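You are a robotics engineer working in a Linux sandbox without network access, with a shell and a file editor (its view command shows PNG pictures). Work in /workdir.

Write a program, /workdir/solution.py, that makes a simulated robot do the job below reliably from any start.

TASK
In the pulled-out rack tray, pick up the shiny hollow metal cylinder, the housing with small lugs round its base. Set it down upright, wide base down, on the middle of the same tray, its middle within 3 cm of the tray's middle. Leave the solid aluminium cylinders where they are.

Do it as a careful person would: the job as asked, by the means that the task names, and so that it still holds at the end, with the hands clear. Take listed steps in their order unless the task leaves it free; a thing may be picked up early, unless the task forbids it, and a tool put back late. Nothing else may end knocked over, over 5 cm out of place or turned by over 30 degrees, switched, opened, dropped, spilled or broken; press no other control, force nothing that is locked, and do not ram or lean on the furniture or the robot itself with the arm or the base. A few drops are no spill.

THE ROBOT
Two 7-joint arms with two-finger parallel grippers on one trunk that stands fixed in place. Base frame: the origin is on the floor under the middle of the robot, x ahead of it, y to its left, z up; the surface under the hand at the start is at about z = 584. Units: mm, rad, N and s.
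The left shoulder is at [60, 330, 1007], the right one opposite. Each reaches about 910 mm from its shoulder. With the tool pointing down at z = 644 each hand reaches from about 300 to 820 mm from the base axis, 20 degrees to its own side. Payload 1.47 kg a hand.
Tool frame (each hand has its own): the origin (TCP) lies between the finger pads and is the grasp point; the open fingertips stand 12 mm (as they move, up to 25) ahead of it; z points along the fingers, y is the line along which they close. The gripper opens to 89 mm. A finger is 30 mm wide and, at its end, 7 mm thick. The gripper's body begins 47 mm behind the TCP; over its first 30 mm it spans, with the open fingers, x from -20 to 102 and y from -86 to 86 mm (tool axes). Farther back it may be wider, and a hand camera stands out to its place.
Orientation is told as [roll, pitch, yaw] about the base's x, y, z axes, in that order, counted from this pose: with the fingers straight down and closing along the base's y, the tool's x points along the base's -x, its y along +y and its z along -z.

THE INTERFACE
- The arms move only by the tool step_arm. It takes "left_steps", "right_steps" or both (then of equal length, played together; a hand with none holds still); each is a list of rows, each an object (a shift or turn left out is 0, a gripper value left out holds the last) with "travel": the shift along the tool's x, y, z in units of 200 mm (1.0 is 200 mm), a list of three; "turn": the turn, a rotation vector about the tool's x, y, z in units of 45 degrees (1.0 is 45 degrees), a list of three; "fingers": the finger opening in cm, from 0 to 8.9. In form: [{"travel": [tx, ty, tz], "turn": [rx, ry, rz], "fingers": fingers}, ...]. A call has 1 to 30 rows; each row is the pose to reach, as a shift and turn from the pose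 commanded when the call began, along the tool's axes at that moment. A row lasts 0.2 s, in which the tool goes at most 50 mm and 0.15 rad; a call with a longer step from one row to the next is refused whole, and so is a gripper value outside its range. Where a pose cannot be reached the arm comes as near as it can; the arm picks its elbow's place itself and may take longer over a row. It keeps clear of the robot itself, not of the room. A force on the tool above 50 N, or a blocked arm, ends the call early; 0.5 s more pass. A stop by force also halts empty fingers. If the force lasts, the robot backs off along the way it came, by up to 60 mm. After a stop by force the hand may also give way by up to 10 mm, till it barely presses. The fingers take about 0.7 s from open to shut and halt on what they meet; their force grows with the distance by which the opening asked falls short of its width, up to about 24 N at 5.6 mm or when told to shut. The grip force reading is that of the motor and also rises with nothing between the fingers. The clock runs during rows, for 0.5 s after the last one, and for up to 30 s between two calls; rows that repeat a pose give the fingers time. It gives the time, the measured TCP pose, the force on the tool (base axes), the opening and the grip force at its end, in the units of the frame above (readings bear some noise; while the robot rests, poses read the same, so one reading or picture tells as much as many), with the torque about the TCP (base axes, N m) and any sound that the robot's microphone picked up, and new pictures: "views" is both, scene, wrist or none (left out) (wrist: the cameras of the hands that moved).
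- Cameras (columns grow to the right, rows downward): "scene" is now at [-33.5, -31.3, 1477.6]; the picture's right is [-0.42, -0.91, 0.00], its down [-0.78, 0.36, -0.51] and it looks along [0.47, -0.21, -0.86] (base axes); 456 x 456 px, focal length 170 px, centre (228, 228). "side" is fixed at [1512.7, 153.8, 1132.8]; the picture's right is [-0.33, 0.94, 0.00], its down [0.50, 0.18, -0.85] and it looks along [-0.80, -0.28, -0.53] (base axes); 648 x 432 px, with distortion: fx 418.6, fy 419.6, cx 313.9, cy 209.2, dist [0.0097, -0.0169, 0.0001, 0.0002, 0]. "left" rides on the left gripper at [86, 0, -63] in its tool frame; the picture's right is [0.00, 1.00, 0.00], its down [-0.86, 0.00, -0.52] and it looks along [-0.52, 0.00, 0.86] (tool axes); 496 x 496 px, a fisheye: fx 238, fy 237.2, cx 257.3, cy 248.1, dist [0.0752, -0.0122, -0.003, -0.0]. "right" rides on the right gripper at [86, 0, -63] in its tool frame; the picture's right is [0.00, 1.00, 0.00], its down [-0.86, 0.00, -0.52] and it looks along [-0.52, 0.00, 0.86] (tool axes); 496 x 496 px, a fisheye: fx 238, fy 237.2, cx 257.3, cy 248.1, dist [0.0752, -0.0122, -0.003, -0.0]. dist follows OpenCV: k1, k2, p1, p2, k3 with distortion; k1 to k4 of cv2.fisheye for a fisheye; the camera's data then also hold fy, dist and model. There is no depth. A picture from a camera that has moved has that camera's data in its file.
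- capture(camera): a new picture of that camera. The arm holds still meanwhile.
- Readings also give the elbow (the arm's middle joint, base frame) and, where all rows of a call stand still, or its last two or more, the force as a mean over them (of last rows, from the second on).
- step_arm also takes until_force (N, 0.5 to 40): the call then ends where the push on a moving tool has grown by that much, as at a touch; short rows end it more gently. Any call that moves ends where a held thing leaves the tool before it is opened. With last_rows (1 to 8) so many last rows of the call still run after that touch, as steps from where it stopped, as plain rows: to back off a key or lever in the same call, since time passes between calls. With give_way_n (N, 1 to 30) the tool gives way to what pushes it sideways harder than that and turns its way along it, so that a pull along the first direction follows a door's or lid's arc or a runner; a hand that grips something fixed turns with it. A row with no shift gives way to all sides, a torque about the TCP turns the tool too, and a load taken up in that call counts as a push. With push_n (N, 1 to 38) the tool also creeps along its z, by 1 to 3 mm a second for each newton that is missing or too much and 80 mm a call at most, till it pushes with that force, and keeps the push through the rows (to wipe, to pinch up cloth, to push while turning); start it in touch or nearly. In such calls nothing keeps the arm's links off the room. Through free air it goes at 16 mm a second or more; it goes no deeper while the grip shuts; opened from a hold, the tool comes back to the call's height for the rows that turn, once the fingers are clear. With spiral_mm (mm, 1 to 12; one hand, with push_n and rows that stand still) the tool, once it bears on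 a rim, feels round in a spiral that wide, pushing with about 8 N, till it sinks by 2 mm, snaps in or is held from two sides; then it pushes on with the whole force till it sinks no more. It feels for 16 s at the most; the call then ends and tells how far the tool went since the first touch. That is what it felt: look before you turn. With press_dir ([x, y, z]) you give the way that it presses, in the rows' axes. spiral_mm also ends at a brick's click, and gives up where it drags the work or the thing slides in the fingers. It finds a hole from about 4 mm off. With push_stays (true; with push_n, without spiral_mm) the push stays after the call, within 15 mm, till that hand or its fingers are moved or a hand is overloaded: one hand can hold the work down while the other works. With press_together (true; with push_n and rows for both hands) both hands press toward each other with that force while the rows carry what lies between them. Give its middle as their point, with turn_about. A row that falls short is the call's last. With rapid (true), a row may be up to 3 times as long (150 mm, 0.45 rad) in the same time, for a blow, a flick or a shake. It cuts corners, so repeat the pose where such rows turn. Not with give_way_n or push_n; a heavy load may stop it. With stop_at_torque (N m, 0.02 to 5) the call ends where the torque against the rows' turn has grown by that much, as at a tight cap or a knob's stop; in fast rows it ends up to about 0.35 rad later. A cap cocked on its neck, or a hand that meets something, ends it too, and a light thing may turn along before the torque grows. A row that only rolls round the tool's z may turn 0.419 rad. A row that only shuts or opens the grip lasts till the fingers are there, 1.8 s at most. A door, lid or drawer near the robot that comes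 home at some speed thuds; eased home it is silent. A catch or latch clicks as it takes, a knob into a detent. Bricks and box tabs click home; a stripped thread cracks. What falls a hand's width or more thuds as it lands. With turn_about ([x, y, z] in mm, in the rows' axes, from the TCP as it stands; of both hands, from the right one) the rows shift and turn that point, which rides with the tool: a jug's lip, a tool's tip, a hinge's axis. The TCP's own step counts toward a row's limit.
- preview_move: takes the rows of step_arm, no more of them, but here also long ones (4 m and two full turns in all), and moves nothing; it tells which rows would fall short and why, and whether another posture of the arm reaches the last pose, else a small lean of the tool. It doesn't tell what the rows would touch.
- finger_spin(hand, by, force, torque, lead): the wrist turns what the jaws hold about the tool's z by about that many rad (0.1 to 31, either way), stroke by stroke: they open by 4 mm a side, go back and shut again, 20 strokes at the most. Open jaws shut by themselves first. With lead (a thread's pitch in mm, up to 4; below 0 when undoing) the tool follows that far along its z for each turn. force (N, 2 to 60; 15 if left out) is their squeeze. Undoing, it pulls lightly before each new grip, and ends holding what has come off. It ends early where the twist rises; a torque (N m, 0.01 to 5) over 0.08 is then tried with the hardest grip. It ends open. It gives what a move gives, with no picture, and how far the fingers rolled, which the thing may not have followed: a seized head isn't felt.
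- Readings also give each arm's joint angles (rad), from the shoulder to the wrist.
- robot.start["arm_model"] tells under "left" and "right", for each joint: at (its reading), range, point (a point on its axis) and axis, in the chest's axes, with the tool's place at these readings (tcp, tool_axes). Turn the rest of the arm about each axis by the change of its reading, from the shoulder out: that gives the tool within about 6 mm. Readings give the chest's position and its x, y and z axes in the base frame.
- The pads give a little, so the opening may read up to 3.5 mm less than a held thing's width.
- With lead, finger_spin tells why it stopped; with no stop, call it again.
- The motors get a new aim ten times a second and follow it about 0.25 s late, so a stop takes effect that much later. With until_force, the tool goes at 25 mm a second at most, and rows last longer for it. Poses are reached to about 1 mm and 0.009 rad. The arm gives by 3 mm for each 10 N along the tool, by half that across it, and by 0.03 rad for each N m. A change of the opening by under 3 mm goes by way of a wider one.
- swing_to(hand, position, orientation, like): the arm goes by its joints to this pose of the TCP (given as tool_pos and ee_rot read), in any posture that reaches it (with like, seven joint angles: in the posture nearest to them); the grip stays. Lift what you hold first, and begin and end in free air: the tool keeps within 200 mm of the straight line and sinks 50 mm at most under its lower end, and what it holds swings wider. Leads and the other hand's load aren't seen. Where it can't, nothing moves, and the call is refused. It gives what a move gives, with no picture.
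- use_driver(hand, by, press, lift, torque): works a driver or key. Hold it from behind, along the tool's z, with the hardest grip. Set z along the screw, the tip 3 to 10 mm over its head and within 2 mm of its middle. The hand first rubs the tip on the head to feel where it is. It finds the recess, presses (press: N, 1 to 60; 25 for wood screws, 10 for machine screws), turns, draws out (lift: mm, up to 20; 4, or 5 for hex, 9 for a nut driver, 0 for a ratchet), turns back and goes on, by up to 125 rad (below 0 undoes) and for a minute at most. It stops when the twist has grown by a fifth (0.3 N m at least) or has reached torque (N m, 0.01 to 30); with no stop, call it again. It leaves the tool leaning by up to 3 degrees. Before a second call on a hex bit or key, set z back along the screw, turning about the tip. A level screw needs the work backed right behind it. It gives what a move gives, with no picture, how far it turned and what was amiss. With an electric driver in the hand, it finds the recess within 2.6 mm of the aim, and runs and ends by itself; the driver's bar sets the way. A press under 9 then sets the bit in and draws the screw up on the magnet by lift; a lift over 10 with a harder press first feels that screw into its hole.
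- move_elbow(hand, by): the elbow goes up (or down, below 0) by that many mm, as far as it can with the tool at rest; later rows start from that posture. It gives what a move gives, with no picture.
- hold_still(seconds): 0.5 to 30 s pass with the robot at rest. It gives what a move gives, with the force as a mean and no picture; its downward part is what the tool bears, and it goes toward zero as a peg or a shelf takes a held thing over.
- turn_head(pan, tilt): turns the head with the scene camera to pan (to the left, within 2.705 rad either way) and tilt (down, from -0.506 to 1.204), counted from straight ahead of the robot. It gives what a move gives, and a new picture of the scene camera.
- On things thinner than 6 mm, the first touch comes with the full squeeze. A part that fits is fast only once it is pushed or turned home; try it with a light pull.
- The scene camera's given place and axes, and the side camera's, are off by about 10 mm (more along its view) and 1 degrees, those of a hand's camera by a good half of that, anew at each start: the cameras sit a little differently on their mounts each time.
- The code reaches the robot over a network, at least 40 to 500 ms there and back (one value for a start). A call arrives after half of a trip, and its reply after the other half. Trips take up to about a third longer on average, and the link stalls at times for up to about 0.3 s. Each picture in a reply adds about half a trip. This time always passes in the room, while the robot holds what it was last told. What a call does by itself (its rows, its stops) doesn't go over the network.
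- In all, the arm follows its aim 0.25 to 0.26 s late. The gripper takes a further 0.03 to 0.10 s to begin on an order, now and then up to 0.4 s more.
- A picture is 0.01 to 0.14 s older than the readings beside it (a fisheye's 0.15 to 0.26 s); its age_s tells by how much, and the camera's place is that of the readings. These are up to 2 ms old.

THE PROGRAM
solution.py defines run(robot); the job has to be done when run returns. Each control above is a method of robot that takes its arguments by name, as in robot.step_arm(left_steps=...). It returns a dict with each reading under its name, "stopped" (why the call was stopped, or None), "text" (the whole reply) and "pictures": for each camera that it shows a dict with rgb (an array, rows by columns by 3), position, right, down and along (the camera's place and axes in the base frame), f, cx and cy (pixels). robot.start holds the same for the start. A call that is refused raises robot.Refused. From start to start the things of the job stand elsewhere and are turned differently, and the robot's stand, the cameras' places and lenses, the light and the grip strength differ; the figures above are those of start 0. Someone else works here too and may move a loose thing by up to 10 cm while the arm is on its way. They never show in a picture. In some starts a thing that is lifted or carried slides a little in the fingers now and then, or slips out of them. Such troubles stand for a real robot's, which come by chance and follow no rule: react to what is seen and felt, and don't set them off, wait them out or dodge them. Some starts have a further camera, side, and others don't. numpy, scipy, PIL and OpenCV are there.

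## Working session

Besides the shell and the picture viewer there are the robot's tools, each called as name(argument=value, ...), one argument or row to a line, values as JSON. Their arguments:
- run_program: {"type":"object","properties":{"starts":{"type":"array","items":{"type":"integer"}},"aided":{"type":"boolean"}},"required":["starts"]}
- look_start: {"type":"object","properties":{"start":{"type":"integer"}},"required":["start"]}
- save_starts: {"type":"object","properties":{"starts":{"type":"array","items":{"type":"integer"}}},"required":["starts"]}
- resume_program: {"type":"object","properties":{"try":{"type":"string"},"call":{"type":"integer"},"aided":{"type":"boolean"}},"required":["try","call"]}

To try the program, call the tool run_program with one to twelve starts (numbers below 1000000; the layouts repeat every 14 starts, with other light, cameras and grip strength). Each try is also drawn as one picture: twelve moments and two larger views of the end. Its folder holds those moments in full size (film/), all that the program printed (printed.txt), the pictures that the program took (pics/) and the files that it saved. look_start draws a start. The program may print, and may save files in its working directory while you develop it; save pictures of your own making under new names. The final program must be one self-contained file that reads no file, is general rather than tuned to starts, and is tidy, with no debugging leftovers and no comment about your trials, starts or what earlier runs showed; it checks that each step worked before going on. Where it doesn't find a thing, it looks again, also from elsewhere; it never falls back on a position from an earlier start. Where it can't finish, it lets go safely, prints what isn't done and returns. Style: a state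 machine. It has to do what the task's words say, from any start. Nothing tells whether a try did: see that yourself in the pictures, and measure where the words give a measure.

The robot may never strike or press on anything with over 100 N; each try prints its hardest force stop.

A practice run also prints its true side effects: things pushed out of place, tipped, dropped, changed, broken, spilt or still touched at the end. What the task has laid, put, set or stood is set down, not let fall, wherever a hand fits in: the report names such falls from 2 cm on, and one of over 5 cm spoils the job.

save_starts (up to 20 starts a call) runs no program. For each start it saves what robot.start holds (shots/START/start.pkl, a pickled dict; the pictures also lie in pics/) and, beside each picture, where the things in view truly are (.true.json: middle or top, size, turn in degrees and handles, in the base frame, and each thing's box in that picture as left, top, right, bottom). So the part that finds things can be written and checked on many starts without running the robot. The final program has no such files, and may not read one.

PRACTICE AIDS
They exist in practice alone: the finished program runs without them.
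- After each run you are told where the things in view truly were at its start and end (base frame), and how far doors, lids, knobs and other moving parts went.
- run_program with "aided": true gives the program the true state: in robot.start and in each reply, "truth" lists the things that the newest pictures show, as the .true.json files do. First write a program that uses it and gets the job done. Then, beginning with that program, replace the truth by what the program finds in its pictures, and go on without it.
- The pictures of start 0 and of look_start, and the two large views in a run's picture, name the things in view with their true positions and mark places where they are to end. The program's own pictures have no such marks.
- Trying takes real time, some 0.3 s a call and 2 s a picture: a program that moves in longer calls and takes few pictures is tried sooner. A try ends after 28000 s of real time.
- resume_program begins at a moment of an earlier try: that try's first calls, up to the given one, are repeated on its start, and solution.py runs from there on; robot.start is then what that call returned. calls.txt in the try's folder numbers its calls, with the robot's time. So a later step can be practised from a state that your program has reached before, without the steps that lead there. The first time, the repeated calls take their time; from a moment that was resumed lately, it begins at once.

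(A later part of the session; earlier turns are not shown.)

run_program(
  starts=[1,2,3,4,5,6,7,8,9,10,11,12],
  aided=true,
)

```text
start 1: the program ran to its end; ended at 37 s after 28 calls; force stops 0; side effects: none; picture: runs/004_start1/film.png
truly, at the start (base frame, mm): machined housing middle [457.0, -229.0, 612.0], turned 24.0 degrees; upper middle rack tray top [700.0, -348.0, 584.0], turned 180.0 degrees; 89 x 160 mm aluminium billet middle [504.0, -690.0, 841.0], turned -160.0 degrees; plywood offcut middle [409.0, -718.0, 977.0], turned 180.0 degrees; 120 x 57 mm aluminium disc middle [639.0, -154.0, 612.0], turned -175.0 degrees; upper middle rack drawer middle [700.0, -356.0, 576.0], slid to 527.0 (shut 0.0, open 527.0)
truly, at the end (base frame, mm): machined housing middle [701.0, -348.0, 612.0], turned 34.0 degrees; upper middle rack tray top [700.0, -348.0, 584.0], turned 180.0 degrees; upper middle rack drawer middle [700.0, -356.0, 576.0], slid to 527.0 (shut 0.0, open 527.0); 120 x 57 mm aluminium disc middle [639.0, -154.0, 612.0], turned -175.0 degrees; 114 x 57 mm aluminium disc middle [999.0, -413.0, 612.0], turned -70.0 degrees; upper middle drawer runner middle [700.0, -654.0, 563.0], slid to 263.5 (shut 0.0, open 266.0); 90 x 90 mm aluminium billet middle [981.0, -151.0, 629.0], turned -140.0 degrees; 89 x 160 mm aluminium billet middle [504.0, -690.0, 841.0], turned -160.0 degrees
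truly, parts that move: upper middle rack drawer slides from 0 (shut) to 527 (open) mm: 527 at the start, 527 to 527 on the way, 527 at the end; upper middle drawer runner slides from 0 (shut) to 266 (open) mm: 263.5 at the start, 263.5 to 263.5 on the way, 263.5 at the end
16, -0.417] elb [333.8, -240.7, 1092.6] None
TRUTH v11 [('machined', [700.0, -349.0, 648.0], 34.0, 1), ('120 x 57', [639.0, -154.0, 612.0], -175.0, 0)]
go 33.8 [699.9, -347.7, 646.4] [0.002, 0.005, -3.138] F [0.6, 0.4, -2.8] T [-0.1, 0.03, 0.0] open 72.8 28.5 q [-2.73, -1.203, 2.515, 1.325, 0.801, 0.864, -0.433] elb [337.9, -241.8, 1075.9] stopped in row 11 (right hand): the force on the tool changed by as much as was asked; the commanded pose now lies on the row's line, as far along as the tool got
grip 35.2 [700.1, -348.9, 646.2] [0.0, 0.0, 3.136] F [-0.6, 0.0, -0.3] T [-0.02, 0.0, -0.01] open 88.9 0.0 q [-2.735, -1.208, 2.513, 1.316, 0.801, 0.874, -0.424] elb [338.0, -244.0, 1072.6] None
go 37.2 [700.1, -347.0, 741.5] [0.0, 0.004, -3.14] F [-0.2, -0.2, 0.3] T [-0.05, 0.02, -0.01] open 88.9 0.0 q [-2.658, -1.03, 2.407, 1.396, 0.75, 1.0, -0.421] elb [315.9, -235.7, 1124.2] None
TRUTH v12 [('machined', [701.0, -348.0, 612.0], 34.0, 0), ('120 x 57', [639.0, -154.0, 612.0], -175.0, 0)]

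start 2: the program ran to its end; ended at 39 s after 28 calls; force stops 0; side effects: none; picture: runs/004_start2/film.png
truly, at the start (base frame, mm): machined housing middle [491.0, -287.0, 612.0], turned -64.0 degrees; upper middle rack tray top [750.0, -298.0, 584.0], turned 180.0 degrees; 89 x 160 mm aluminium billet middle [554.0, -640.0, 841.0], turned -160.0 degrees; plywood offcut middle [459.0, -668.0, 977.0], turned 180.0 degrees; 120 x 57 mm aluminium disc middle [829.0, -104.0, 612.0], turned -175.0 degrees
truly, at the end (base frame, mm): machined housing middle [751.0, -298.0, 612.0], turned -90.0 degrees; upper middle rack tray top [750.0, -298.0, 584.0], turned 180.0 degrees; upper middle rack drawer middle [750.0, -306.0, 576.0], slid to 527.0 (shut 0.0, open 527.0); 120 x 57 mm aluminium disc middle [829.0, -104.0, 612.0], turned -175.0 degrees; upper middle drawer runner middle [750.0, -604.0, 563.0], slid to 263.5 (shut 0.0, open 266.0); 90 x 90 mm aluminium billet middle [1031.0, -101.0, 629.0], turned -140.0 degrees; 89 x 160 mm aluminium billet middle [554.0, -640.0, 841.0], turned -160.0 degrees
truly, parts that move: upper middle rack drawer slides from 0 (shut) to 527 (open) mm: 527 at the start, 527 to 527 on the way, 527 at the end; upper middle drawer runner slides from 0 (shut) to 266 (open) mm: 263.5 at the start, 263.5 to 263.5 on the way, 263.5 at the end
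b [329.4, -214.7, 1055.6] None
TRUTH v11 [('machined', [751.0, -299.0, 653.0], -90.0, 1), ('120 x 57', [829.0, -104.0, 612.0], -175.0, 0)]
go 35.1 [751.2, -297.6, 642.6] [0.004, 0.143, -3.136] F [0.7, -0.6, -2.1] T [0.05, -0.01, -0.01] open 74.6 21.3 q [-2.646, -1.347, 2.407, 1.154, 0.986, 0.827, -0.394] elb [339.5, -219.4, 1033.4] stopped in row 13 (right hand): the force on the tool changed by as much as was asked; the commanded pose now lies on the row's line, as far along as the tool got
grip 36.5 [751.2, -297.6, 642.5] [0.004, 0.143, -3.136] F [0.1, 0.3, -0.6] T [0.02, 0.04, 0.01] open 88.6 0.1 q [-2.648, -1.347, 2.407, 1.152, 0.986, 0.829, -0.393] elb [339.5, -219.4, 1033.4] None
go 38.6 [750.1, -297.3, 740.6] [-0.002, 0.141, 3.138] F [0.8, -0.4, -0.5] T [0.0, 0.01, 0.01] open 88.6 0.1 q [-2.574, -1.162, 2.307, 1.262, 0.939, 0.955, -0.387] elb [317.6, -213.8, 1089.3] None
TRUTH v12 [('machined', [751.0, -298.0, 612.0], -90.0, 0), ('120 x 57', [829.0, -104.0, 612.0], -175.0, 0)]

start 3: the program ran to its end; ended at 40 s after 28 calls; force stops 0; side effects: none; picture: runs/004_start3/film.png
truly, at the start (base frame, mm): machined housing middle [340.0, -204.0, 612.0], turned -111.0 degrees; upper middle rack tray top [700.0, -298.0, 584.0], turned 180.0 degrees; plywood offcut middle [409.0, -668.0, 977.0], turned 180.0 degrees; 89 x 160 mm aluminium billet middle [504.0, -640.0, 841.0], turned -160.0 degrees; 120 x 57 mm aluminium disc middle [734.0, -104.0, 612.0], turned -175.0 degrees
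truly, at the end (base frame, mm): machined housing middle [341.0, -204.0, 612.0], turned -111.0 degrees; upper middle rack tray top [700.0, -298.0, 584.0], turned 180.0 degrees; upper middle rack drawer middle [700.0, -306.0, 576.0], slid to 527.0 (shut 0.0, open 527.0); 120 x 57 mm aluminium disc middle [734.0, -104.0, 612.0], turned -175.0 degrees; upper middle drawer runner middle [700.0, -604.0, 563.0], slid to 263.5 (shut 0.0, open 266.0); 90 x 90 mm aluminium billet middle [981.0, -101.0, 629.0], turned -140.0 degrees; 89 x 160 mm aluminium billet middle [504.0, -640.0, 841.0], turned -160.0 degrees; 114 x 57 mm aluminium disc middle [1094.0, -363.0, 612.0], turned -70.0 degrees
truly, parts that move: upper middle rack drawer slides from 0 (shut) to 527 (open) mm: 527 at the start, 527 to 527 on the way, 527 at the end; upper middle drawer runner slides from 0 (shut) to 266 (open) mm: 263.5 at the start, 263.5 to 263.5 on the way, 263.5 at the end
8, -295.9, 681.1] [-0.001, -0.002, -3.138] F [-0.1, 0.4, 0.5] T [0.02, 0.0, -0.01] open 0.0 22.7 q [-2.588, -1.166, 2.414, 1.351, 0.855, 0.949, -0.379] elb [322.6, -211.7, 1087.2] None
TRUTH v11 [('machined', [341.0, -204.0, 612.0], -111.0, 0), ('120 x 57', [734.0, -104.0, 612.0], -175.0, 0)]
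go 35.5 [700.8, -298.4, 634.6] [-0.001, -0.002, -3.138] F [-0.5, 0.8, 0.0] T [0.0, 0.02, 0.01] open 0.0 22.5 q [-2.637, -1.262, 2.468, 1.283, 0.869, 0.894, -0.377] elb [331.5, -217.2, 1055.4] None
grip 37.2 [700.8, -298.5, 634.7] [-0.001, -0.002, -3.138] F [-0.5, 0.7, 0.4] T [-0.01, 0.01, -0.02] open 88.8 0.0 q [-2.637, -1.26, 2.468, 1.285, 0.869, 0.894, -0.377] elb [331.5, -217.2, 1055.4] None
go 39.4 [700.1, -297.3, 741.7] [-0.002, 0.002, 3.136] F [-0.1, 0.2, 0.2] T [0.03, -0.01, -0.01] open 88.8 0.1 q [-2.566, -1.047, 2.375, 1.388, 0.784, 1.019, -0.347] elb [310.1, -212.0, 1122.5] None
TRUTH v12 [('machined', [341.0, -204.0, 612.0], -111.0, 0), ('120 x 57', [734.0, -104.0, 612.0], -175.0, 0)]

start 4: the program ran to its end; ended at 39 s after 28 calls; force stops 0; side effects: none; picture: runs/004_start4/film.png
truly, at the start (base frame, mm): machined housing middle [346.0, -270.0, 612.0], turned -142.0 degrees; upper middle rack tray top [750.0, -298.0, 584.0], turned 180.0 degrees; 89 x 160 mm aluminium billet middle [554.0, -640.0, 841.0], turned -160.0 degrees; plywood offcut middle [459.0, -668.0, 977.0], turned 180.0 degrees; 120 x 57 mm aluminium disc middle [795.0, -104.0, 612.0], turned -175.0 degrees
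truly, at the end (base frame, mm): machined housing middle [751.0, -298.0, 612.0], turned -148.0 degrees; upper middle rack tray top [750.0, -298.0, 584.0], turned 180.0 degrees; upper middle rack drawer middle [750.0, -306.0, 576.0], slid to 526.9 (shut 0.0, open 527.0); 120 x 57 mm aluminium disc middle [795.0, -104.0, 612.0], turned -175.0 degrees; upper middle drawer runner middle [750.0, -604.0, 563.0], slid to 263.5 (shut 0.0, open 266.0); 90 x 90 mm aluminium billet middle [1031.0, -102.0, 629.0], turned -140.0 degrees; 89 x 160 mm aluminium billet middle [554.0, -640.0, 841.0], turned -160.0 degrees; 114 x 57 mm aluminium disc middle [1155.0, -364.0, 612.0], turned -70.0 degrees
truly, parts that move: upper middle rack drawer slides from 0 (shut) to 527 (open) mm: 527 at the start, 526.9 to 527 on the way, 526.9 at the end; upper middle drawer runner slides from 0 (shut) to 266 (open) mm: 263.5 at the start, 263.5 to 263.5 on the way, 263.5 at the end
[334.1, -221.5, 1060.0] None
TRUTH v11 [('machined', [750.0, -300.0, 648.0], -149.0, 1), ('120 x 57', [795.0, -104.0, 612.0], -175.0, 0)]
go 35.8 [750.5, -298.4, 643.6] [-0.005, 0.143, -3.141] F [0.4, -0.3, -3.0] T [0.08, -0.01, 0.03] open 73.5 26.1 q [-2.655, -1.337, 2.419, 1.161, 0.979, 0.826, -0.394] elb [335.7, -222.6, 1035.6] stopped in row 12 (right hand): the force on the tool changed by as much as was asked; the commanded pose now lies on the row's line, as far along as the tool got
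grip 37.2 [750.5, -298.3, 643.5] [0.004, 0.14, -3.14] F [-0.4, 0.3, -0.5] T [-0.01, 0.01, -0.01] open 88.3 0.1 q [-2.651, -1.342, 2.414, 1.154, 0.972, 0.829, -0.386] elb [335.1, -222.0, 1037.7] None
go 39.2 [749.3, -298.2, 741.9] [-0.005, 0.145, 3.142] F [0.4, -0.2, 0.1] T [0.01, 0.02, 0.03] open 88.3 0.2 q [-2.576, -1.15, 2.318, 1.276, 0.932, 0.944, -0.394] elb [318.6, -212.2, 1094.9] None
TRUTH v12 [('machined', [751.0, -298.0, 612.0], -148.0, 0), ('120 x 57', [795.0, -104.0, 612.0], -175.0, 0)]

start 5: the program crashed; ended at 29 s after 25 calls; force stops 0; side effects: machined housing was let fall 3 cm into its place; picture: runs/004_start5/film.png
truly, at the start (base frame, mm): machined housing middle [333.0, -270.0, 612.0], turned 99.0 degrees; upper middle rack tray top [750.0, -298.0, 584.0], turned 180.0 degrees; 89 x 160 mm aluminium billet middle [554.0, -640.0, 841.0], turned -160.0 degrees; plywood offcut middle [459.0, -668.0, 977.0], turned 180.0 degrees; 120 x 57 mm aluminium disc middle [750.0, -148.0, 612.0], turned -175.0 degrees
truly, at the end (base frame, mm): machined housing middle [335.0, -294.0, 612.0], turned 89.0 degrees; upper middle rack tray top [750.0, -298.0, 584.0], turned 180.0 degrees; upper middle rack drawer middle [750.0, -306.0, 576.0], slid to 527.0 (shut 0.0, open 527.0); 89 x 160 mm aluminium billet middle [554.0, -640.0, 841.0], turned -160.0 degrees; 120 x 57 mm aluminium disc middle [750.0, -148.0, 612.0], turned -175.0 degrees
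truly, parts that move: upper middle rack drawer slides from 0 (shut) to 527 (open) mm: 527 at the start, 527 to 527 on the way, 527 at the end; upper middle drawer runner slides from 0 (shut) to 266 (open) mm: 263.5 at the start, 263.5 to 263.5 on the way, 263.5 at the end
] open 88.8 0.0 q [-2.543, -0.424, 2.609, 2.904, -0.686, -0.346, 0.635] elb [210.9, -258.1, 1257.4] None
go 22.0 [332.9, -269.1, 641.9] [0.005, 0.141, -2.985] F [-0.1, 0.3, -0.2] T [0.01, 0.06, -0.02] open 88.8 0.0 q [-2.501, -0.648, 2.635, 2.847, -0.599, -0.513, 0.646] elb [244.5, -222.2, 1213.9] None
TRUTH v7 [('machined', [333.0, -270.0, 612.0], 99.0, 0), ('120 x 57', [750.0, -148.0, 612.0], -175.0, 0)]
grip 23.4 [332.4, -269.2, 642.2] [0.003, 0.141, -2.985] F [-0.8, -0.5, 7.8] T [0.14, 0.04, 0.11] open 75.1 20.5 q [-2.503, -0.646, 2.635, 2.848, -0.602, -0.513, 0.646] elb [244.5, -222.2, 1213.9] None
TRUTH v8 [('machined', [332.0, -269.0, 612.0], 99.0, 0), ('120 x 57', [750.0, -148.0, 612.0], -175.0, 0)]
go 25.2 [333.7, -271.2, 681.7] [0.003, 0.141, -2.985] F [-0.6, 0.5, -3.7] T [-0.01, -0.04, -0.02] open 74.8 19.5 q [-2.519, -0.401, 2.581, 2.911, -0.698, -0.333, 0.644] elb [203.7, -262.0, 1259.6] None
TRUTH v9 [('machined', [334.0, -271.0, 651.0], 99.0, 0), ('120 x 57', [750.0, -148.0, 612.0], -175.0, 0)]
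go 26.6 [332.7, -297.4, 682.1] [-0.005, 0.141, -3.138] F [0.2, 0.6, -3.5] T [-0.03, 0.0, -0.02] open 74.8 19.2 q [-2.587, -0.403, 2.56, 2.93, -0.686, -0.349, 0.695] elb [208.9, -270.7, 1258.0] None
TRUTH v10 [('machined', [332.0, -297.0, 651.0], 90.0, 0), ('120 x 57', [750.0, -148.0, 612.0], -175.0, 0)]
go 28.5 [333.8, -297.0, 683.7] [-0.003, 0.143, 3.142] F [-0.4, -0.1, 0.2] T [0.04, 0.0, 0.0] open 0.1 15.6 q [-2.002, -0.969, 1.979, 2.773, -1.253, -0.878, 1.468] elb [211.8, -119.4, 1155.6] stopped in row 1 (right hand): the held thing left the tool; the commanded pose is now the measured one
TRUTH v11 [('machined', [335.0, -294.0, 612.0], 89.0, 0), ('120 x 57', [750.0, -148.0, 612.0], -175.0, 0)]
Traceback (most recent call last):
  File "solution.py", line 67, in run
    go([T[0],T[1],635],R,4,until_force=5)
    ~~^^^^^^^^^^^^^^^^^^^^^^^^^^^^^^^^^^^
  File "solution.py", line 42, in go
    a.last=robot.step_arm(right_steps=rows,**kw); a.show('go')
           ~~~~~~~~~~~~~~^^^^^^^^^^^^^^^^^^^^^^^
Refused: the rows must be a list of 1 to 30 entries

start 6: the program ran to its end; ended at 48 s after 28 calls; force stops 0; side effects: none; picture: runs/004_start6/film.png
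truly, at the start (base frame, mm): machined housing middle [365.0, -263.0, 612.0], turned -36.0 degrees; upper middle rack tray top [700.0, -298.0, 584.0], turned 180.0 degrees; 120 x 57 mm aluminium disc middle [553.0, -104.0, 612.0], turned -175.0 degrees; 89 x 160 mm aluminium billet middle [504.0, -640.0, 841.0], turned -160.0 degrees; plywood offcut middle [409.0, -668.0, 977.0], turned 180.0 degrees; upper middle rack drawer middle [700.0, -306.0, 576.0], slid to 527.0 (shut 0.0, open 527.0)
truly, at the end (base frame, mm): machined housing middle [702.0, -297.0, 612.0], turned -34.0 degrees; upper middle rack tray top [700.0, -298.0, 584.0], turned 180.0 degrees; upper middle rack drawer middle [700.0, -306.0, 576.0], slid to 527.0 (shut 0.0, open 527.0); 114 x 57 mm aluminium disc middle [913.0, -363.0, 612.0], turned -70.0 degrees; 120 x 57 mm aluminium disc middle [553.0, -104.0, 612.0], turned -175.0 degrees; upper middle drawer runner middle [700.0, -604.0, 563.0], slid to 263.5 (shut 0.0, open 266.0); 90 x 90 mm aluminium billet middle [981.0, -101.0, 629.0], turned -140.0 degrees; 89 x 160 mm aluminium billet middle [504.0, -640.0, 841.0], turned -160.0 degrees
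truly, parts that move: upper middle rack drawer slides from 0 (shut) to 527 (open) mm: 527 at the start, 527 to 527 on the way, 527 at the end; upper middle drawer runner slides from 0 (shut) to 266 (open) mm: 263.5 at the start, 263.5 to 263.5 on the way, 263.5 at the end
-0.349] elb [321.1, -222.2, 1098.2] None
TRUTH v11 [('machined', [695.0, -300.0, 643.0], -34.0, 13), ('120 x 57', [553.0, -104.0, 612.0], -175.0, 0)]
go 43.3 [700.5, -297.2, 651.3] [0.0, 0.007, -3.14] F [0.7, -1.1, -3.0] T [0.06, 0.01, -0.02] open 71.4 26.3 q [-2.663, -1.183, 2.536, 1.33, 0.77, 0.857, -0.34] elb [326.5, -224.2, 1077.1] stopped in row 10 (right hand): the force on the tool changed by as much as was asked; the commanded pose now lies on the row's line, as far along as the tool got
grip 45.1 [700.1, -297.5, 651.2] [-0.005, 0.0, -3.14] F [-1.0, 0.9, 0.0] T [-0.02, -0.01, 0.02] open 88.7 0.2 q [-2.67, -1.185, 2.538, 1.325, 0.768, 0.867, -0.342] elb [336.0, -225.1, 1079.6] None
go 47.3 [699.6, -297.5, 742.1] [0.002, 0.0, -3.14] F [0.5, -0.6, 0.6] T [0.01, 0.03, 0.01] open 88.7 0.1 q [-2.597, -1.019, 2.431, 1.395, 0.721, 0.995, -0.326] elb [306.5, -219.2, 1126.7] None
TRUTH v12 [('machined', [702.0, -297.0, 612.0], -34.0, 0), ('120 x 57', [553.0, -104.0, 612.0], -175.0, 0)]

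start 7: the program ran to its end; ended at 37 s after 28 calls; force stops 0; side effects: machined housing was let fall 3 cm into its place; picture: runs/004_start7/film.png
truly, at the start (base frame, mm): machined housing middle [371.0, -329.0, 612.0], turned 10.0 degrees; upper middle rack tray top [750.0, -298.0, 584.0], turned 180.0 degrees; 120 x 57 mm aluminium disc middle [650.0, -104.0, 612.0], turned -175.0 degrees; 89 x 160 mm aluminium billet middle [554.0, -640.0, 841.0], turned -160.0 degrees; plywood offcut middle [459.0, -668.0, 977.0], turned 180.0 degrees; upper middle rack drawer middle [750.0, -306.0, 576.0], slid to 527.0 (shut 0.0, open 527.0)
truly, at the end (base frame, mm): machined housing middle [657.0, -297.0, 612.0], turned 34.0 degrees; upper middle rack tray top [750.0, -298.0, 584.0], turned 180.0 degrees; upper middle rack drawer middle [750.0, -306.0, 576.0], slid to 527.0 (shut 0.0, open 527.0); 120 x 57 mm aluminium disc middle [650.0, -104.0, 612.0], turned -175.0 degrees; upper middle drawer runner middle [750.0, -604.0, 563.0], slid to 263.5 (shut 0.0, open 266.0); 114 x 57 mm aluminium disc middle [1010.0, -363.0, 612.0], turned -70.0 degrees; 89 x 160 mm aluminium billet middle [554.0, -640.0, 841.0], turned -160.0 degrees; 90 x 90 mm aluminium billet middle [1031.0, -101.0, 629.0], turned -140.0 degrees
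truly, parts that move: upper middle rack drawer slides from 0 (shut) to 527 (open) mm: 527 at the start, 527 to 527 on the way, 527 at the end; upper middle drawer runner slides from 0 (shut) to 266 (open) mm: 263.5 at the start, 263.5 to 263.5 on the way, 263.5 at the end
665.4, -297.2, 682.7] [0.005, 0.138, -3.135] F [-1.1, 1.5, -3.7] T [-0.03, -0.01, -0.03] open 72.4 28.2 q [-2.889, -1.635, 1.768, 0.503, -1.682, -1.285, 2.883] elb [353.8, -307.1, 978.5] None
TRUTH v11 [('machined', [661.0, -298.0, 646.0], 34.0, 14), ('120 x 57', [650.0, -104.0, 612.0], -175.0, 0)]
go 34.7 [667.1, -297.0, 681.3] [0.004, 0.145, -3.136] F [-0.9, 0.8, -3.9] T [0.0, -0.03, 0.0] open 72.4 27.7 q [-2.909, -1.644, 1.751, 0.456, -1.67, -1.283, 2.908] elb [357.5, -311.9, 977.3] None
grip 36.1 [667.5, -296.2, 680.9] [0.004, 0.146, -3.136] F [-0.3, -0.4, -0.3] T [0.02, 0.0, -0.04] open 88.8 0.1 q [-2.908, -1.646, 1.749, 0.459, -1.669, -1.281, 2.908] elb [357.5, -311.9, 977.3] None
go 36.9 [667.1, -296.6, 681.3] [0.004, 0.146, -3.136] F [-0.2, -0.9, -0.8] T [0.02, 0.01, 0.03] open 88.8 0.0 q [-2.927, -1.649, 1.742, 0.417, -1.67, -1.285, 2.93] elb [355.7, -317.6, 975.1] None
TRUTH v12 [('machined', [657.0, -297.0, 612.0], 34.0, 0), ('120 x 57', [650.0, -104.0, 612.0], -175.0, 0)]

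start 8: the program ran to its end; ended at 38 s after 28 calls; force stops 0; side effects: none; picture: runs/004_start8/film.png
truly, at the start (base frame, mm): machined housing middle [523.0, -250.0, 612.0], turned -136.0 degrees; upper middle rack tray top [800.0, -298.0, 584.0], turned 180.0 degrees; 120 x 57 mm aluminium disc middle [765.0, -104.0, 612.0], turned -175.0 degrees; plywood offcut middle [509.0, -668.0, 977.0], turned 180.0 degrees; 89 x 160 mm aluminium billet middle [604.0, -640.0, 841.0], turned -160.0 degrees
truly, at the end (base frame, mm): machined housing middle [801.0, -297.0, 612.0], turned -150.0 degrees; upper middle rack tray top [800.0, -298.0, 584.0], turned 180.0 degrees; upper middle rack drawer middle [800.0, -306.0, 576.0], slid to 527.0 (shut 0.0, open 527.0); 120 x 57 mm aluminium disc middle [765.0, -104.0, 612.0], turned -175.0 degrees; upper middle drawer runner middle [800.0, -604.0, 563.0], slid to 263.5 (shut 0.0, open 266.0); 114 x 57 mm aluminium disc middle [1125.0, -363.0, 612.0], turned -70.0 degrees; 90 x 90 mm aluminium billet middle [1081.0, -101.0, 629.0], turned -140.0 degrees; 89 x 160 mm aluminium billet middle [604.0, -640.0, 841.0], turned -160.0 degrees
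truly, parts that move: upper middle rack drawer slides from 0 (shut) to 527 (open) mm: 527 at the start, 527 to 527 on the way, 527 at the end; upper middle drawer runner slides from 0 (shut) to 266 (open) mm: 263.5 at the start, 263.5 to 263.5 on the way, 263.5 at the end
0.721, -0.422] elb [337.5, -223.1, 1034.2] None
TRUTH v11 [('machined', [798.0, -299.0, 651.0], -150.0, 0), ('120 x 57', [765.0, -104.0, 612.0], -175.0, 0)]
go 33.9 [801.5, -296.3, 642.1] [0.0, 0.314, 3.14] F [0.6, 0.3, -1.9] T [0.09, 0.0, -0.06] open 74.6 27.5 q [-2.695, -1.45, 2.396, 0.995, 1.075, 0.696, -0.393] elb [341.0, -236.6, 1004.6] stopped in row 13 (right hand): the force on the tool changed by as much as was asked; the commanded pose now lies on the row's line, as far along as the tool got
grip 35.4 [801.5, -296.4, 642.0] [0.0, 0.314, 3.14] F [0.6, 0.4, 0.1] T [0.0, 0.01, -0.05] open 88.3 0.0 q [-2.695, -1.45, 2.396, 0.995, 1.077, 0.696, -0.393] elb [341.0, -236.6, 1004.6] None
go 37.6 [799.8, -297.3, 741.3] [0.0, 0.314, 3.14] F [0.2, 0.3, -0.2] T [0.01, 0.02, 0.0] open 88.3 0.0 q [-2.611, -1.244, 2.309, 1.159, 1.044, 0.805, -0.414] elb [327.2, -216.8, 1068.0] None
TRUTH v12 [('machined', [801.0, -297.0, 612.0], -150.0, 0), ('120 x 57', [765.0, -104.0, 612.0], -175.0, 0)]

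start 9: the program ran to its end; ended at 42 s after 28 calls; force stops 0; side effects: none; picture: runs/004_start9/film.png
truly, at the start (base frame, mm): machined housing middle [540.0, -140.0, 612.0], turned -84.0 degrees; upper middle rack tray top [700.0, -298.0, 584.0], turned 180.0 degrees; 89 x 160 mm aluminium billet middle [504.0, -640.0, 841.0], turned -160.0 degrees; 120 x 57 mm aluminium disc middle [700.0, -151.0, 612.0], turned -175.0 degrees; plywood offcut middle [409.0, -668.0, 977.0], turned 180.0 degrees
truly, at the end (base frame, mm): machined housing middle [699.0, -298.0, 612.0], turned -90.0 degrees; upper middle rack tray top [700.0, -298.0, 584.0], turned 180.0 degrees; upper middle rack drawer middle [700.0, -306.0, 576.0], slid to 527.0 (shut 0.0, open 527.0); 120 x 57 mm aluminium disc middle [700.0, -151.0, 612.0], turned -175.0 degrees; upper middle drawer runner middle [700.0, -604.0, 563.0], slid to 263.5 (shut 0.0, open 266.0); 90 x 90 mm aluminium billet middle [981.0, -101.0, 629.0], turned -140.0 degrees; 114 x 57 mm aluminium disc middle [1060.0, -410.0, 612.0], turned -70.0 degrees; 89 x 160 mm aluminium billet middle [504.0, -640.0, 841.0], turned -160.0 degrees
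truly, parts that move: upper middle rack drawer slides from 0 (shut) to 527 (open) mm: 527 at the start, 527 to 527 on the way, 527 at the end; upper middle drawer runner slides from 0 (shut) to 266 (open) mm: 263.5 at the start, 263.5 to 263.5 on the way, 263.5 at the end
87, -0.328] elb [322.9, -227.3, 1097.6] None
TRUTH v11 [('machined', [698.0, -298.0, 652.0], -90.0, 1), ('120 x 57', [700.0, -151.0, 612.0], -175.0, 0)]
go 38.1 [700.4, -298.1, 641.8] [0.001, -0.005, 3.14] F [0.3, -0.4, -4.0] T [0.02, 0.04, 0.0] open 75.2 22.9 q [-2.679, -1.211, 2.545, 1.3, 0.761, 0.866, -0.328] elb [330.5, -226.6, 1070.7] stopped in row 13 (right hand): the force on the tool changed by as much as was asked; the commanded pose now lies on the row's line, as far along as the tool got
grip 39.7 [700.3, -298.2, 641.7] [0.001, -0.005, 3.14] F [0.5, -0.8, 0.3] T [-0.03, 0.03, 0.0] open 88.9 0.1 q [-2.679, -1.211, 2.545, 1.3, 0.763, 0.866, -0.328] elb [330.5, -226.6, 1070.7] None
go 42.0 [699.4, -297.4, 741.4] [0.002, 0.0, 3.14] F [0.5, -0.3, 0.0] T [0.01, -0.01, 0.02] open 88.9 0.1 q [-2.613, -1.007, 2.461, 1.4, 0.693, 0.981, -0.311] elb [309.2, -223.6, 1127.3] None
TRUTH v12 [('machined', [699.0, -298.0, 612.0], -90.0, 0), ('120 x 57', [700.0, -151.0, 612.0], -175.0, 0)]

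start 10: the program ran to its end; ended at 40 s after 28 calls; force stops 0; side effects: none; picture: runs/004_start10/film.png
truly, at the start (base frame, mm): machined housing middle [482.0, -81.0, 612.0], turned -23.0 degrees; upper middle rack tray top [700.0, -248.0, 584.0], turned -180.0 degrees; 89 x 160 mm aluminium billet middle [504.0, -590.0, 841.0], turned -160.0 degrees; plywood offcut middle [409.0, -618.0, 977.0], turned -180.0 degrees; 120 x 57 mm aluminium disc middle [806.0, -54.0, 612.0], turned -175.0 degrees; upper middle rack drawer middle [700.0, -256.0, 576.0], slid to 527.0 (shut 0.0, open 527.0); upper middle drawer runner middle [700.0, -554.0, 563.0], slid to 263.5 (shut 0.0, open 266.0)
truly, at the end (base frame, mm): machined housing middle [614.0, -247.0, 612.0], turned -33.0 degrees; upper middle rack tray top [700.0, -248.0, 584.0], turned -180.0 degrees; upper middle rack drawer middle [700.0, -256.0, 576.0], slid to 527.0 (shut 0.0, open 527.0); 120 x 57 mm aluminium disc middle [806.0, -54.0, 612.0], turned -175.0 degrees; upper middle drawer runner middle [700.0, -554.0, 563.0], slid to 263.5 (shut 0.0, open 266.0); 90 x 90 mm aluminium billet middle [981.0, -51.0, 629.0], turned -140.0 degrees; 89 x 160 mm aluminium billet middle [504.0, -590.0, 841.0], turned -160.0 degrees
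truly, parts that move: upper middle rack drawer slides from 0 (shut) to 527 (open) mm: 527 at the start, 527 to 527 on the way, 527 at the end; upper middle drawer runner slides from 0 (shut) to 266 (open) mm: 263.5 at the start, 263.5 to 263.5 on the way, 263.5 at the end
 22.4 q [-2.601, -1.103, 2.562, 1.354, 0.675, 0.885, -0.218] elb [316.4, -209.6, 1098.4] stopped in row 16 (right hand): the held thing left the tool; the commanded pose is now the measured one
TRUTH v11 [('machined', [614.0, -247.0, 612.0], -33.0, 0), ('120 x 57', [806.0, -54.0, 612.0], -175.0, 0)]
go 35.2 [700.0, -247.9, 635.4] [-0.002, 0.002, -3.142] F [-0.3, -0.2, -0.8] T [0.01, 0.03, 0.0] open 0.0 22.6 q [-2.613, -1.232, 2.553, 1.276, 0.766, 0.857, -0.251] elb [325.4, -212.1, 1063.6] None
grip 37.2 [700.0, -247.9, 635.4] [-0.002, 0.002, -3.142] F [0.3, 0.6, -0.4] T [0.03, 0.0, 0.01] open 88.9 0.1 q [-2.613, -1.232, 2.553, 1.276, 0.766, 0.857, -0.251] elb [325.4, -212.1, 1063.6] None
go 39.4 [700.8, -248.7, 740.4] [0.003, 0.0, 3.142] F [0.5, 0.9, -0.5] T [-0.05, -0.01, -0.05] open 88.9 0.1 q [-2.536, -1.038, 2.438, 1.36, 0.716, 1.005, -0.239] elb [306.8, -201.1, 1120.9] None
TRUTH v12 [('machined', [614.0, -247.0, 612.0], -33.0, 0), ('120 x 57', [806.0, -54.0, 612.0], -175.0, 0)]

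start 11: the program ran to its end; ended at 43 s after 28 calls; force stops 0; side effects: none; picture: runs/004_start11/film.png
truly, at the start (base frame, mm): machined housing middle [424.0, -112.0, 612.0], turned -79.0 degrees; upper middle rack tray top [800.0, -248.0, 584.0], turned -180.0 degrees; 120 x 57 mm aluminium disc middle [658.0, -54.0, 612.0], turned -175.0 degrees; 89 x 160 mm aluminium billet middle [604.0, -590.0, 841.0], turned -160.0 degrees; plywood offcut middle [509.0, -618.0, 977.0], turned -180.0 degrees
truly, at the end (base frame, mm): machined housing middle [799.0, -248.0, 612.0], turned -89.0 degrees; upper middle rack tray top [800.0, -248.0, 584.0], turned -180.0 degrees; upper middle rack drawer middle [800.0, -256.0, 576.0], slid to 527.0 (shut 0.0, open 527.0); 114 x 57 mm aluminium disc middle [1018.0, -313.0, 612.0], turned -70.0 degrees; 120 x 57 mm aluminium disc middle [658.0, -54.0, 612.0], turned -175.0 degrees; upper middle drawer runner middle [800.0, -553.0, 563.0], slid to 263.5 (shut 0.0, open 266.0); 90 x 90 mm aluminium billet middle [1081.0, -51.0, 629.0], turned -140.0 degrees; 89 x 160 mm aluminium billet middle [604.0, -590.0, 841.0], turned -160.0 degrees
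truly, parts that move: upper middle rack drawer slides from 0 (shut) to 527 (open) mm: 527 at the start, 527 to 527 on the way, 527 at the end; upper middle drawer runner slides from 0 (shut) to 266 (open) mm: 263.5 at the start, 263.5 to 263.5 on the way, 263.5 at the end
5] elb [342.1, -247.6, 1055.9] None
TRUTH v11 [('machined', [800.0, -249.0, 651.0], -90.0, 0), ('120 x 57', [658.0, -54.0, 612.0], -175.0, 0)]
go 38.9 [800.1, -248.1, 642.9] [0.002, 0.314, -3.14] F [1.1, -1.3, -2.9] T [-0.07, -0.06, 0.0] open 75.2 28.2 q [-2.707, -1.395, 2.576, 0.997, 0.81, 0.614, -0.23] elb [340.0, -233.6, 1014.1] stopped in row 12 (right hand): the force on the tool changed by as much as was asked; the commanded pose now lies on the row's line, as far along as the tool got
grip 40.4 [800.2, -247.7, 642.9] [0.002, 0.314, -3.14] F [-0.1, 0.5, 0.2] T [-0.04, -0.01, -0.03] open 88.8 0.0 q [-2.707, -1.396, 2.574, 0.995, 0.81, 0.616, -0.229] elb [341.5, -230.8, 1013.1] None
go 42.4 [798.5, -248.2, 742.8] [0.002, 0.314, -3.14] F [0.4, 0.1, 0.3] T [-0.02, -0.01, 0.01] open 88.8 0.0 q [-2.628, -1.175, 2.492, 1.159, 0.799, 0.719, -0.251] elb [327.0, -218.2, 1081.0] None
TRUTH v12 [('machined', [799.0, -248.0, 612.0], -89.0, 0), ('120 x 57', [658.0, -54.0, 612.0], -175.0, 0)]

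start 12: the program ran to its end; ended at 49 s after 28 calls; force stops 0; side effects: none; picture: runs/004_start12/film.png
truly, at the start (base frame, mm): machined housing middle [473.0, -118.0, 612.0], turned -129.0 degrees; upper middle rack tray top [750.0, -298.0, 584.0], turned 180.0 degrees; 120 x 57 mm aluminium disc middle [750.0, -135.0, 612.0], turned -175.0 degrees; 89 x 160 mm aluminium billet middle [554.0, -640.0, 841.0], turned -160.0 degrees; plywood offcut middle [459.0, -668.0, 977.0], turned 180.0 degrees
truly, at the end (base frame, mm): machined housing middle [750.0, -298.0, 612.0], turned -149.0 degrees; upper middle rack tray top [750.0, -298.0, 584.0], turned 180.0 degrees; upper middle rack drawer middle [750.0, -306.0, 576.0], slid to 527.0 (shut 0.0, open 527.0); 120 x 57 mm aluminium disc middle [750.0, -135.0, 612.0], turned -175.0 degrees; upper middle drawer runner middle [750.0, -604.0, 563.0], slid to 263.5 (shut 0.0, open 266.0); 90 x 90 mm aluminium billet middle [1031.0, -101.0, 629.0], turned -140.0 degrees; 114 x 57 mm aluminium disc middle [1110.0, -394.0, 612.0], turned -70.0 degrees; 89 x 160 mm aluminium billet middle [554.0, -640.0, 841.0], turned -160.0 degrees
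truly, parts that move: upper middle rack drawer slides from 0 (shut) to 527 (open) mm: 527 at the start, 527 to 527 on the way, 527 at the end; upper middle drawer runner slides from 0 (shut) to 266 (open) mm: 263.5 at the start, 263.5 to 263.5 on the way, 263.5 at the end
6] elb [333.1, -230.6, 1070.7] None
TRUTH v11 [('machined', [750.0, -299.0, 654.0], -150.0, 0), ('120 x 57', [750.0, -135.0, 612.0], -175.0, 0)]
go 43.7 [749.8, -298.1, 643.0] [0.003, 0.143, -3.14] F [0.4, 0.1, -4.5] T [0.03, 0.0, -0.01] open 74.4 27.1 q [-2.698, -1.295, 2.52, 1.176, 0.85, 0.768, -0.347] elb [337.6, -230.0, 1046.2] stopped in row 12 (right hand): the force on the tool changed by as much as was asked; the commanded pose now lies on the row's line, as far along as the tool got
grip 45.4 [750.0, -298.1, 643.1] [0.005, 0.143, -3.14] F [-1.1, 0.2, 0.6] T [0.0, -0.03, 0.01] open 88.7 0.1 q [-2.698, -1.297, 2.519, 1.175, 0.85, 0.768, -0.347] elb [336.2, -234.2, 1045.4] None
go 47.7 [749.0, -297.1, 740.7] [-0.002, 0.14, -3.14] F [-0.6, -0.5, 0.4] T [-0.01, 0.0, -0.01] open 88.7 0.0 q [-2.628, -1.105, 2.423, 1.278, 0.813, 0.899, -0.347] elb [317.1, -221.6, 1101.9] None
TRUTH v12 [('machined', [750.0, -298.0, 612.0], -149.0, 0), ('120 x 57', [750.0, -135.0, 612.0], -175.0, 0)]
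```

```bash
cd /workdir; for s in 3 7; do echo == $s; grep -E '^(go|still|grip|TRUTH)' runs/004_start$s/printed.txt | sed -n '8,24p' | sed -E "s/ T \[[^]]*\]//; s/, \('120.*//" | cut -c1-260; done; for s in 1 2 4 5 6 8 9 10 11 12; do echo == $s; grep TRUTH runs/004_start$s/printed.txt | sed -E "s/, \('120.*//; s/TRUTH //; s/\[\('machined',//; s/\.0//g" | sed -n '1p;5p;7,11p' | tr '\n' ' '; echo; done
```

```text
== 3
go 13.1 [548.5, -297.4, 783.8] [0.002, 0.0, 3.122] F [-0.2, -0.5, -0.8] open 88.7 0.2 q [-2.405, -0.456, 2.461, 2.145, 0.45, 0.684, -0.232] elb [204.8, -243.7, 1252.2] None
TRUTH v4 [('machined', [340.0, -204.0, 612.0], -111.0, 0)
go 15.4 [339.2, -207.0, 742.0] [-0.003, 0.0, 2.782] F [0.2, 0.5, -0.1] open 88.7 0.0 q [-1.82, -0.056, 2.274, 2.834, 0.166, 0.272, 0.654] elb [111.7, -290.3, 1301.3] None
TRUTH v5 [('machined', [340.0, -204.0, 612.0], -111.0, 0)
go 17.3 [340.9, -203.2, 677.9] [-0.002, -0.003, 2.775] F [-0.3, -0.8, -0.2] open 88.7 0.0 q [-2.166, -0.396, 2.812, 2.688, 1.042, 0.15, -0.002] elb [163.1, -208.4, 1257.6] None
TRUTH v6 [('machined', [340.0, -204.0, 612.0], -111.0, 0)
go 18.6 [339.7, -203.4, 677.4] [0.004, 0.001, 2.773] F [-0.5, 0.3, 0.1] open 88.7 0.1 q [-2.159, -0.401, 2.813, 2.69, 1.045, 0.143, 0.005] elb [162.3, -207.8, 1255.2] None
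go 21.1 [339.6, -203.0, 640.8] [0.002, 0.001, 2.773] F [-0.6, -0.1, -0.1] open 88.7 0.1 q [-2.051, -0.602, 2.754, 2.56, 1.496, 0.213, -0.36] elb [171.2, -156.4, 1218.3] None
TRUTH v7 [('machined', [340.0, -204.0, 612.0], -111.0, 0)
grip 22.8 [339.1, -203.0, 641.0] [0.002, 0.001, 2.775] F [-0.6, -0.3, -0.5] open 74.9 27.8 q [-2.051, -0.6, 2.756, 2.562, 1.499, 0.213, -0.365] elb [171.2, -156.4, 1218.3] None
TRUTH v8 [('machined', [340.0, -203.0, 612.0], -111.0, 0)
go 25.2 [341.2, -204.7, 682.0] [0.0, 0.002, 2.775] F [-0.1, -0.1, -0.2] open 0.0 22.3 q [-1.861, -0.452, 2.532, 2.667, 1.222, 0.269, -0.122] elb [139.8, -179.7, 1249.5] stopped in row 7 (right hand): the held thing left the tool; the commanded pose is now the 
TRUTH v9 [('machined', [341.0, -204.0, 612.0], -111.0, 0)
go 27.3 [340.7, -298.4, 682.3] [-0.002, 0.002, 3.138] F [0.1, 0.5, 0.2] open 0.0 22.6 q [-2.128, -0.421, 2.531, 2.73, 1.335, 0.244, -0.878] elb [172.0, -211.9, 1256.8] None
TRUTH v10 [('machined', [341.0, -204.0, 612.0], -111.0, 0)
go 32.0 [698.8, -295.9, 681.1] [-0.001, -0.002, -3.138] F [-0.1, 0.4, 0.5] open 0.0 22.7 q [-2.588, -1.166, 2.414, 1.351, 0.855, 0.949, -0.379] elb [322.6, -211.7, 1087.2] None
TRUTH v11 [('machined', [341.0, -204.0, 612.0], -111.0, 0)
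== 7
go 14.2 [600.2, -297.3, 783.7] [-0.002, 0.003, 3.127] F [1.0, 0.1, 0.4] open 88.9 0.1 q [-2.543, -0.574, 2.559, 1.932, 0.45, 0.763, -0.229] elb [237.2, -242.8, 1232.5] None
TRUTH v4 [('machined', [371.0, -329.0, 612.0], 10.0, 0)
go 16.7 [368.1, -329.1, 743.9] [-0.002, 0.143, 2.793] F [0.7, 0.3, -0.6] open 88.9 0.0 q [-1.861, -0.052, 1.894, 2.929, -0.056, 0.065, 0.442] elb [116.7, -313.4, 1300.0] None
TRUTH v5 [('machined', [371.0, -329.0, 612.0], 10.0, 0)
go 18.7 [372.5, -328.4, 676.0] [0.003, 0.138, 2.791] F [0.2, 0.0, -0.4] open 88.9 0.0 q [-2.978, -0.389, 3.081, 2.841, 0.192, -0.215, 0.271] elb [217.4, -307.7, 1258.6] None
TRUTH v6 [('machined', [371.0, -329.0, 612.0], 10.0, 0)
go 20.1 [370.6, -328.4, 676.9] [0.003, 0.138, 2.789] F [0.3, 0.0, 0.5] open 88.9 0.0 q [-2.976, -0.382, 3.079, 2.848, 0.19, -0.215, 0.272] elb [214.9, -306.1, 1260.6] None
go 22.5 [371.8, -329.3, 642.1] [-0.004, 0.138, 2.796] F [0.0, 0.1, -0.1] open 88.9 0.1 q [-2.957, -0.564, 2.981, 2.793, -0.106, -0.339, 0.503] elb [256.6, -300.9, 1226.3] None
TRUTH v7 [('machined', [371.0, -329.0, 612.0], 10.0, 0)
grip 24.2 [371.7, -329.3, 642.3] [-0.002, 0.138, 2.796] F [0.0, -0.8, -0.5] open 74.3 27.8 q [-2.951, -0.562, 2.979, 2.793, -0.103, -0.335, 0.504] elb [259.3, -300.0, 1225.5] None
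TRUTH v8 [('machined', [371.0, -329.0, 612.0], 10.0, 0)
go 26.2 [370.6, -328.8, 680.3] [-0.004, 0.138, 2.796] F [0.5, -0.4, -4.9] open 73.3 23.8 q [-2.922, -0.367, 2.941, 2.857, -0.113, -0.206, 0.496] elb [213.1, -306.7, 1262.4] None
TRUTH v9 [('machined', [370.0, -329.0, 647.0], 13.0, 0)
go 27.9 [371.7, -298.3, 682.4] [0.0, 0.142, 3.133] F [0.3, -0.1, -5.0] open 73.3 23.6 q [-2.896, -0.361, 2.95, 2.852, -0.262, -0.216, 0.34] elb [211.5, -302.5, 1260.2] None
TRUTH v10 [('machined', [371.0, -298.0, 649.0], 32.0, 0)
go 33.5 [665.4, -297.2, 682.7] [0.005, 0.138, -3.135] F [-1.1, 1.5, -3.7] open 72.4 28.2 q [-2.889, -1.635, 1.768, 0.503, -1.682, -1.285, 2.883] elb [353.8, -307.1, 978.5] None
TRUTH v11 [('machined', [661.0, -298.0, 646.0], 34.0, 14)
== 1
v1  [457, -229, 612], 24, 0) v5  [457, -229, 612], 24, 0) v7  [519, -277, 612], 27, 0) v8  [519, -278, 612], 27, 0) v9  [520, -276, 648], 31, 1) v10  [520, -348, 647], 33, 1) v11  [700, -349, 648], 34, 1) 
== 2
v1  [491, -287, 612], -64, 0)] v5  [491, -287, 612], -64, 0) v7  [491, -287, 612], -64, 0) v8  [491, -287, 612], -64, 0) v9  [491, -287, 651], -64, 0) v10  [492, -298, 652], -90, 0) v11  [751, -299, 653], -90, 1) 
== 4
v1  [346, -270, 612], -142, 0)] v5  [346, -270, 612], -142, 0)] v7  [379, -325, 612], -144, 0)] v8  [379, -326, 612], -143, 0)] v9  [382, -325, 651], -143, 0)] v10  [379, -298, 652], -149, 0)] v11  [750, -300, 648], -149, 1) 
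== 5
v1  [333, -270, 612], 99, 0) v5  [333, -270, 612], 99, 0)] v7  [333, -270, 612], 99, 0) v8  [332, -269, 612], 99, 0) v9  [334, -271, 651], 99, 0) v10  [332, -297, 651], 90, 0) v11  [335, -294, 612], 89, 0) 
== 6
v1  [365, -263, 612], -36, 0) v5  [365, -263, 612], -36, 0) v7  [365, -263, 612], -36, 0) v8  [365, -263, 612], -37, 0) v9  [361, -263, 642], -41, 14) v10  [361, -297, 643], -35, 14) v11  [695, -300, 643], -34, 13) 
== 8
v1  [523, -250, 612], -136, 0) v5  [523, -250, 612], -136, 0) v7  [523, -250, 612], -136, 0) v8  [523, -250, 612], -136, 0) v9  [524, -249, 651], -136, 1) v10  [524, -298, 653], -150, 0) v11  [798, -299, 651], -150, 0) 
== 9
v1  [540, -140, 612], -84, 0) v5  [540, -140, 612], -84, 0) v7  [540, -140, 612], -84, 0) v8  [540, -140, 612], -84, 0) v9  [538, -140, 653], -84, 1) v10  [540, -298, 652], -90, 1) v11  [698, -298, 652], -90, 1) 
== 10
v1  [482, -81, 612], -23, 0)] v5  [482, -81, 612], -23, 0) v7  [433, -71, 612], -20, 0) v8  [433, -71, 612], -21, 0) v9  [432, -70, 650], -23, 1) v10  [434, -248, 645], -34, 0) v11  [614, -247, 612], -33, 0) 
== 11
v1  [424, -112, 612], -79, 0) v5  [424, -112, 612], -79, 0) v7  [424, -112, 612], -79, 0) v8  [424, -111, 612], -79, 0) v9  [422, -113, 650], -78, 1) v10  [424, -247, 650], -89, 0) v11  [800, -249, 651], -90, 0) 
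== 12
v1  [473, -118, 612], -129, 0) v5  [473, -118, 612], -129, 0) v7  [473, -118, 612], -129, 0) v8  [473, -117, 612], -129, 0) v9  [473, -118, 649], -129, 1) v10  [472, -297, 652], -150, 0) v11  [750, -299, 654], -150, 0) 
```

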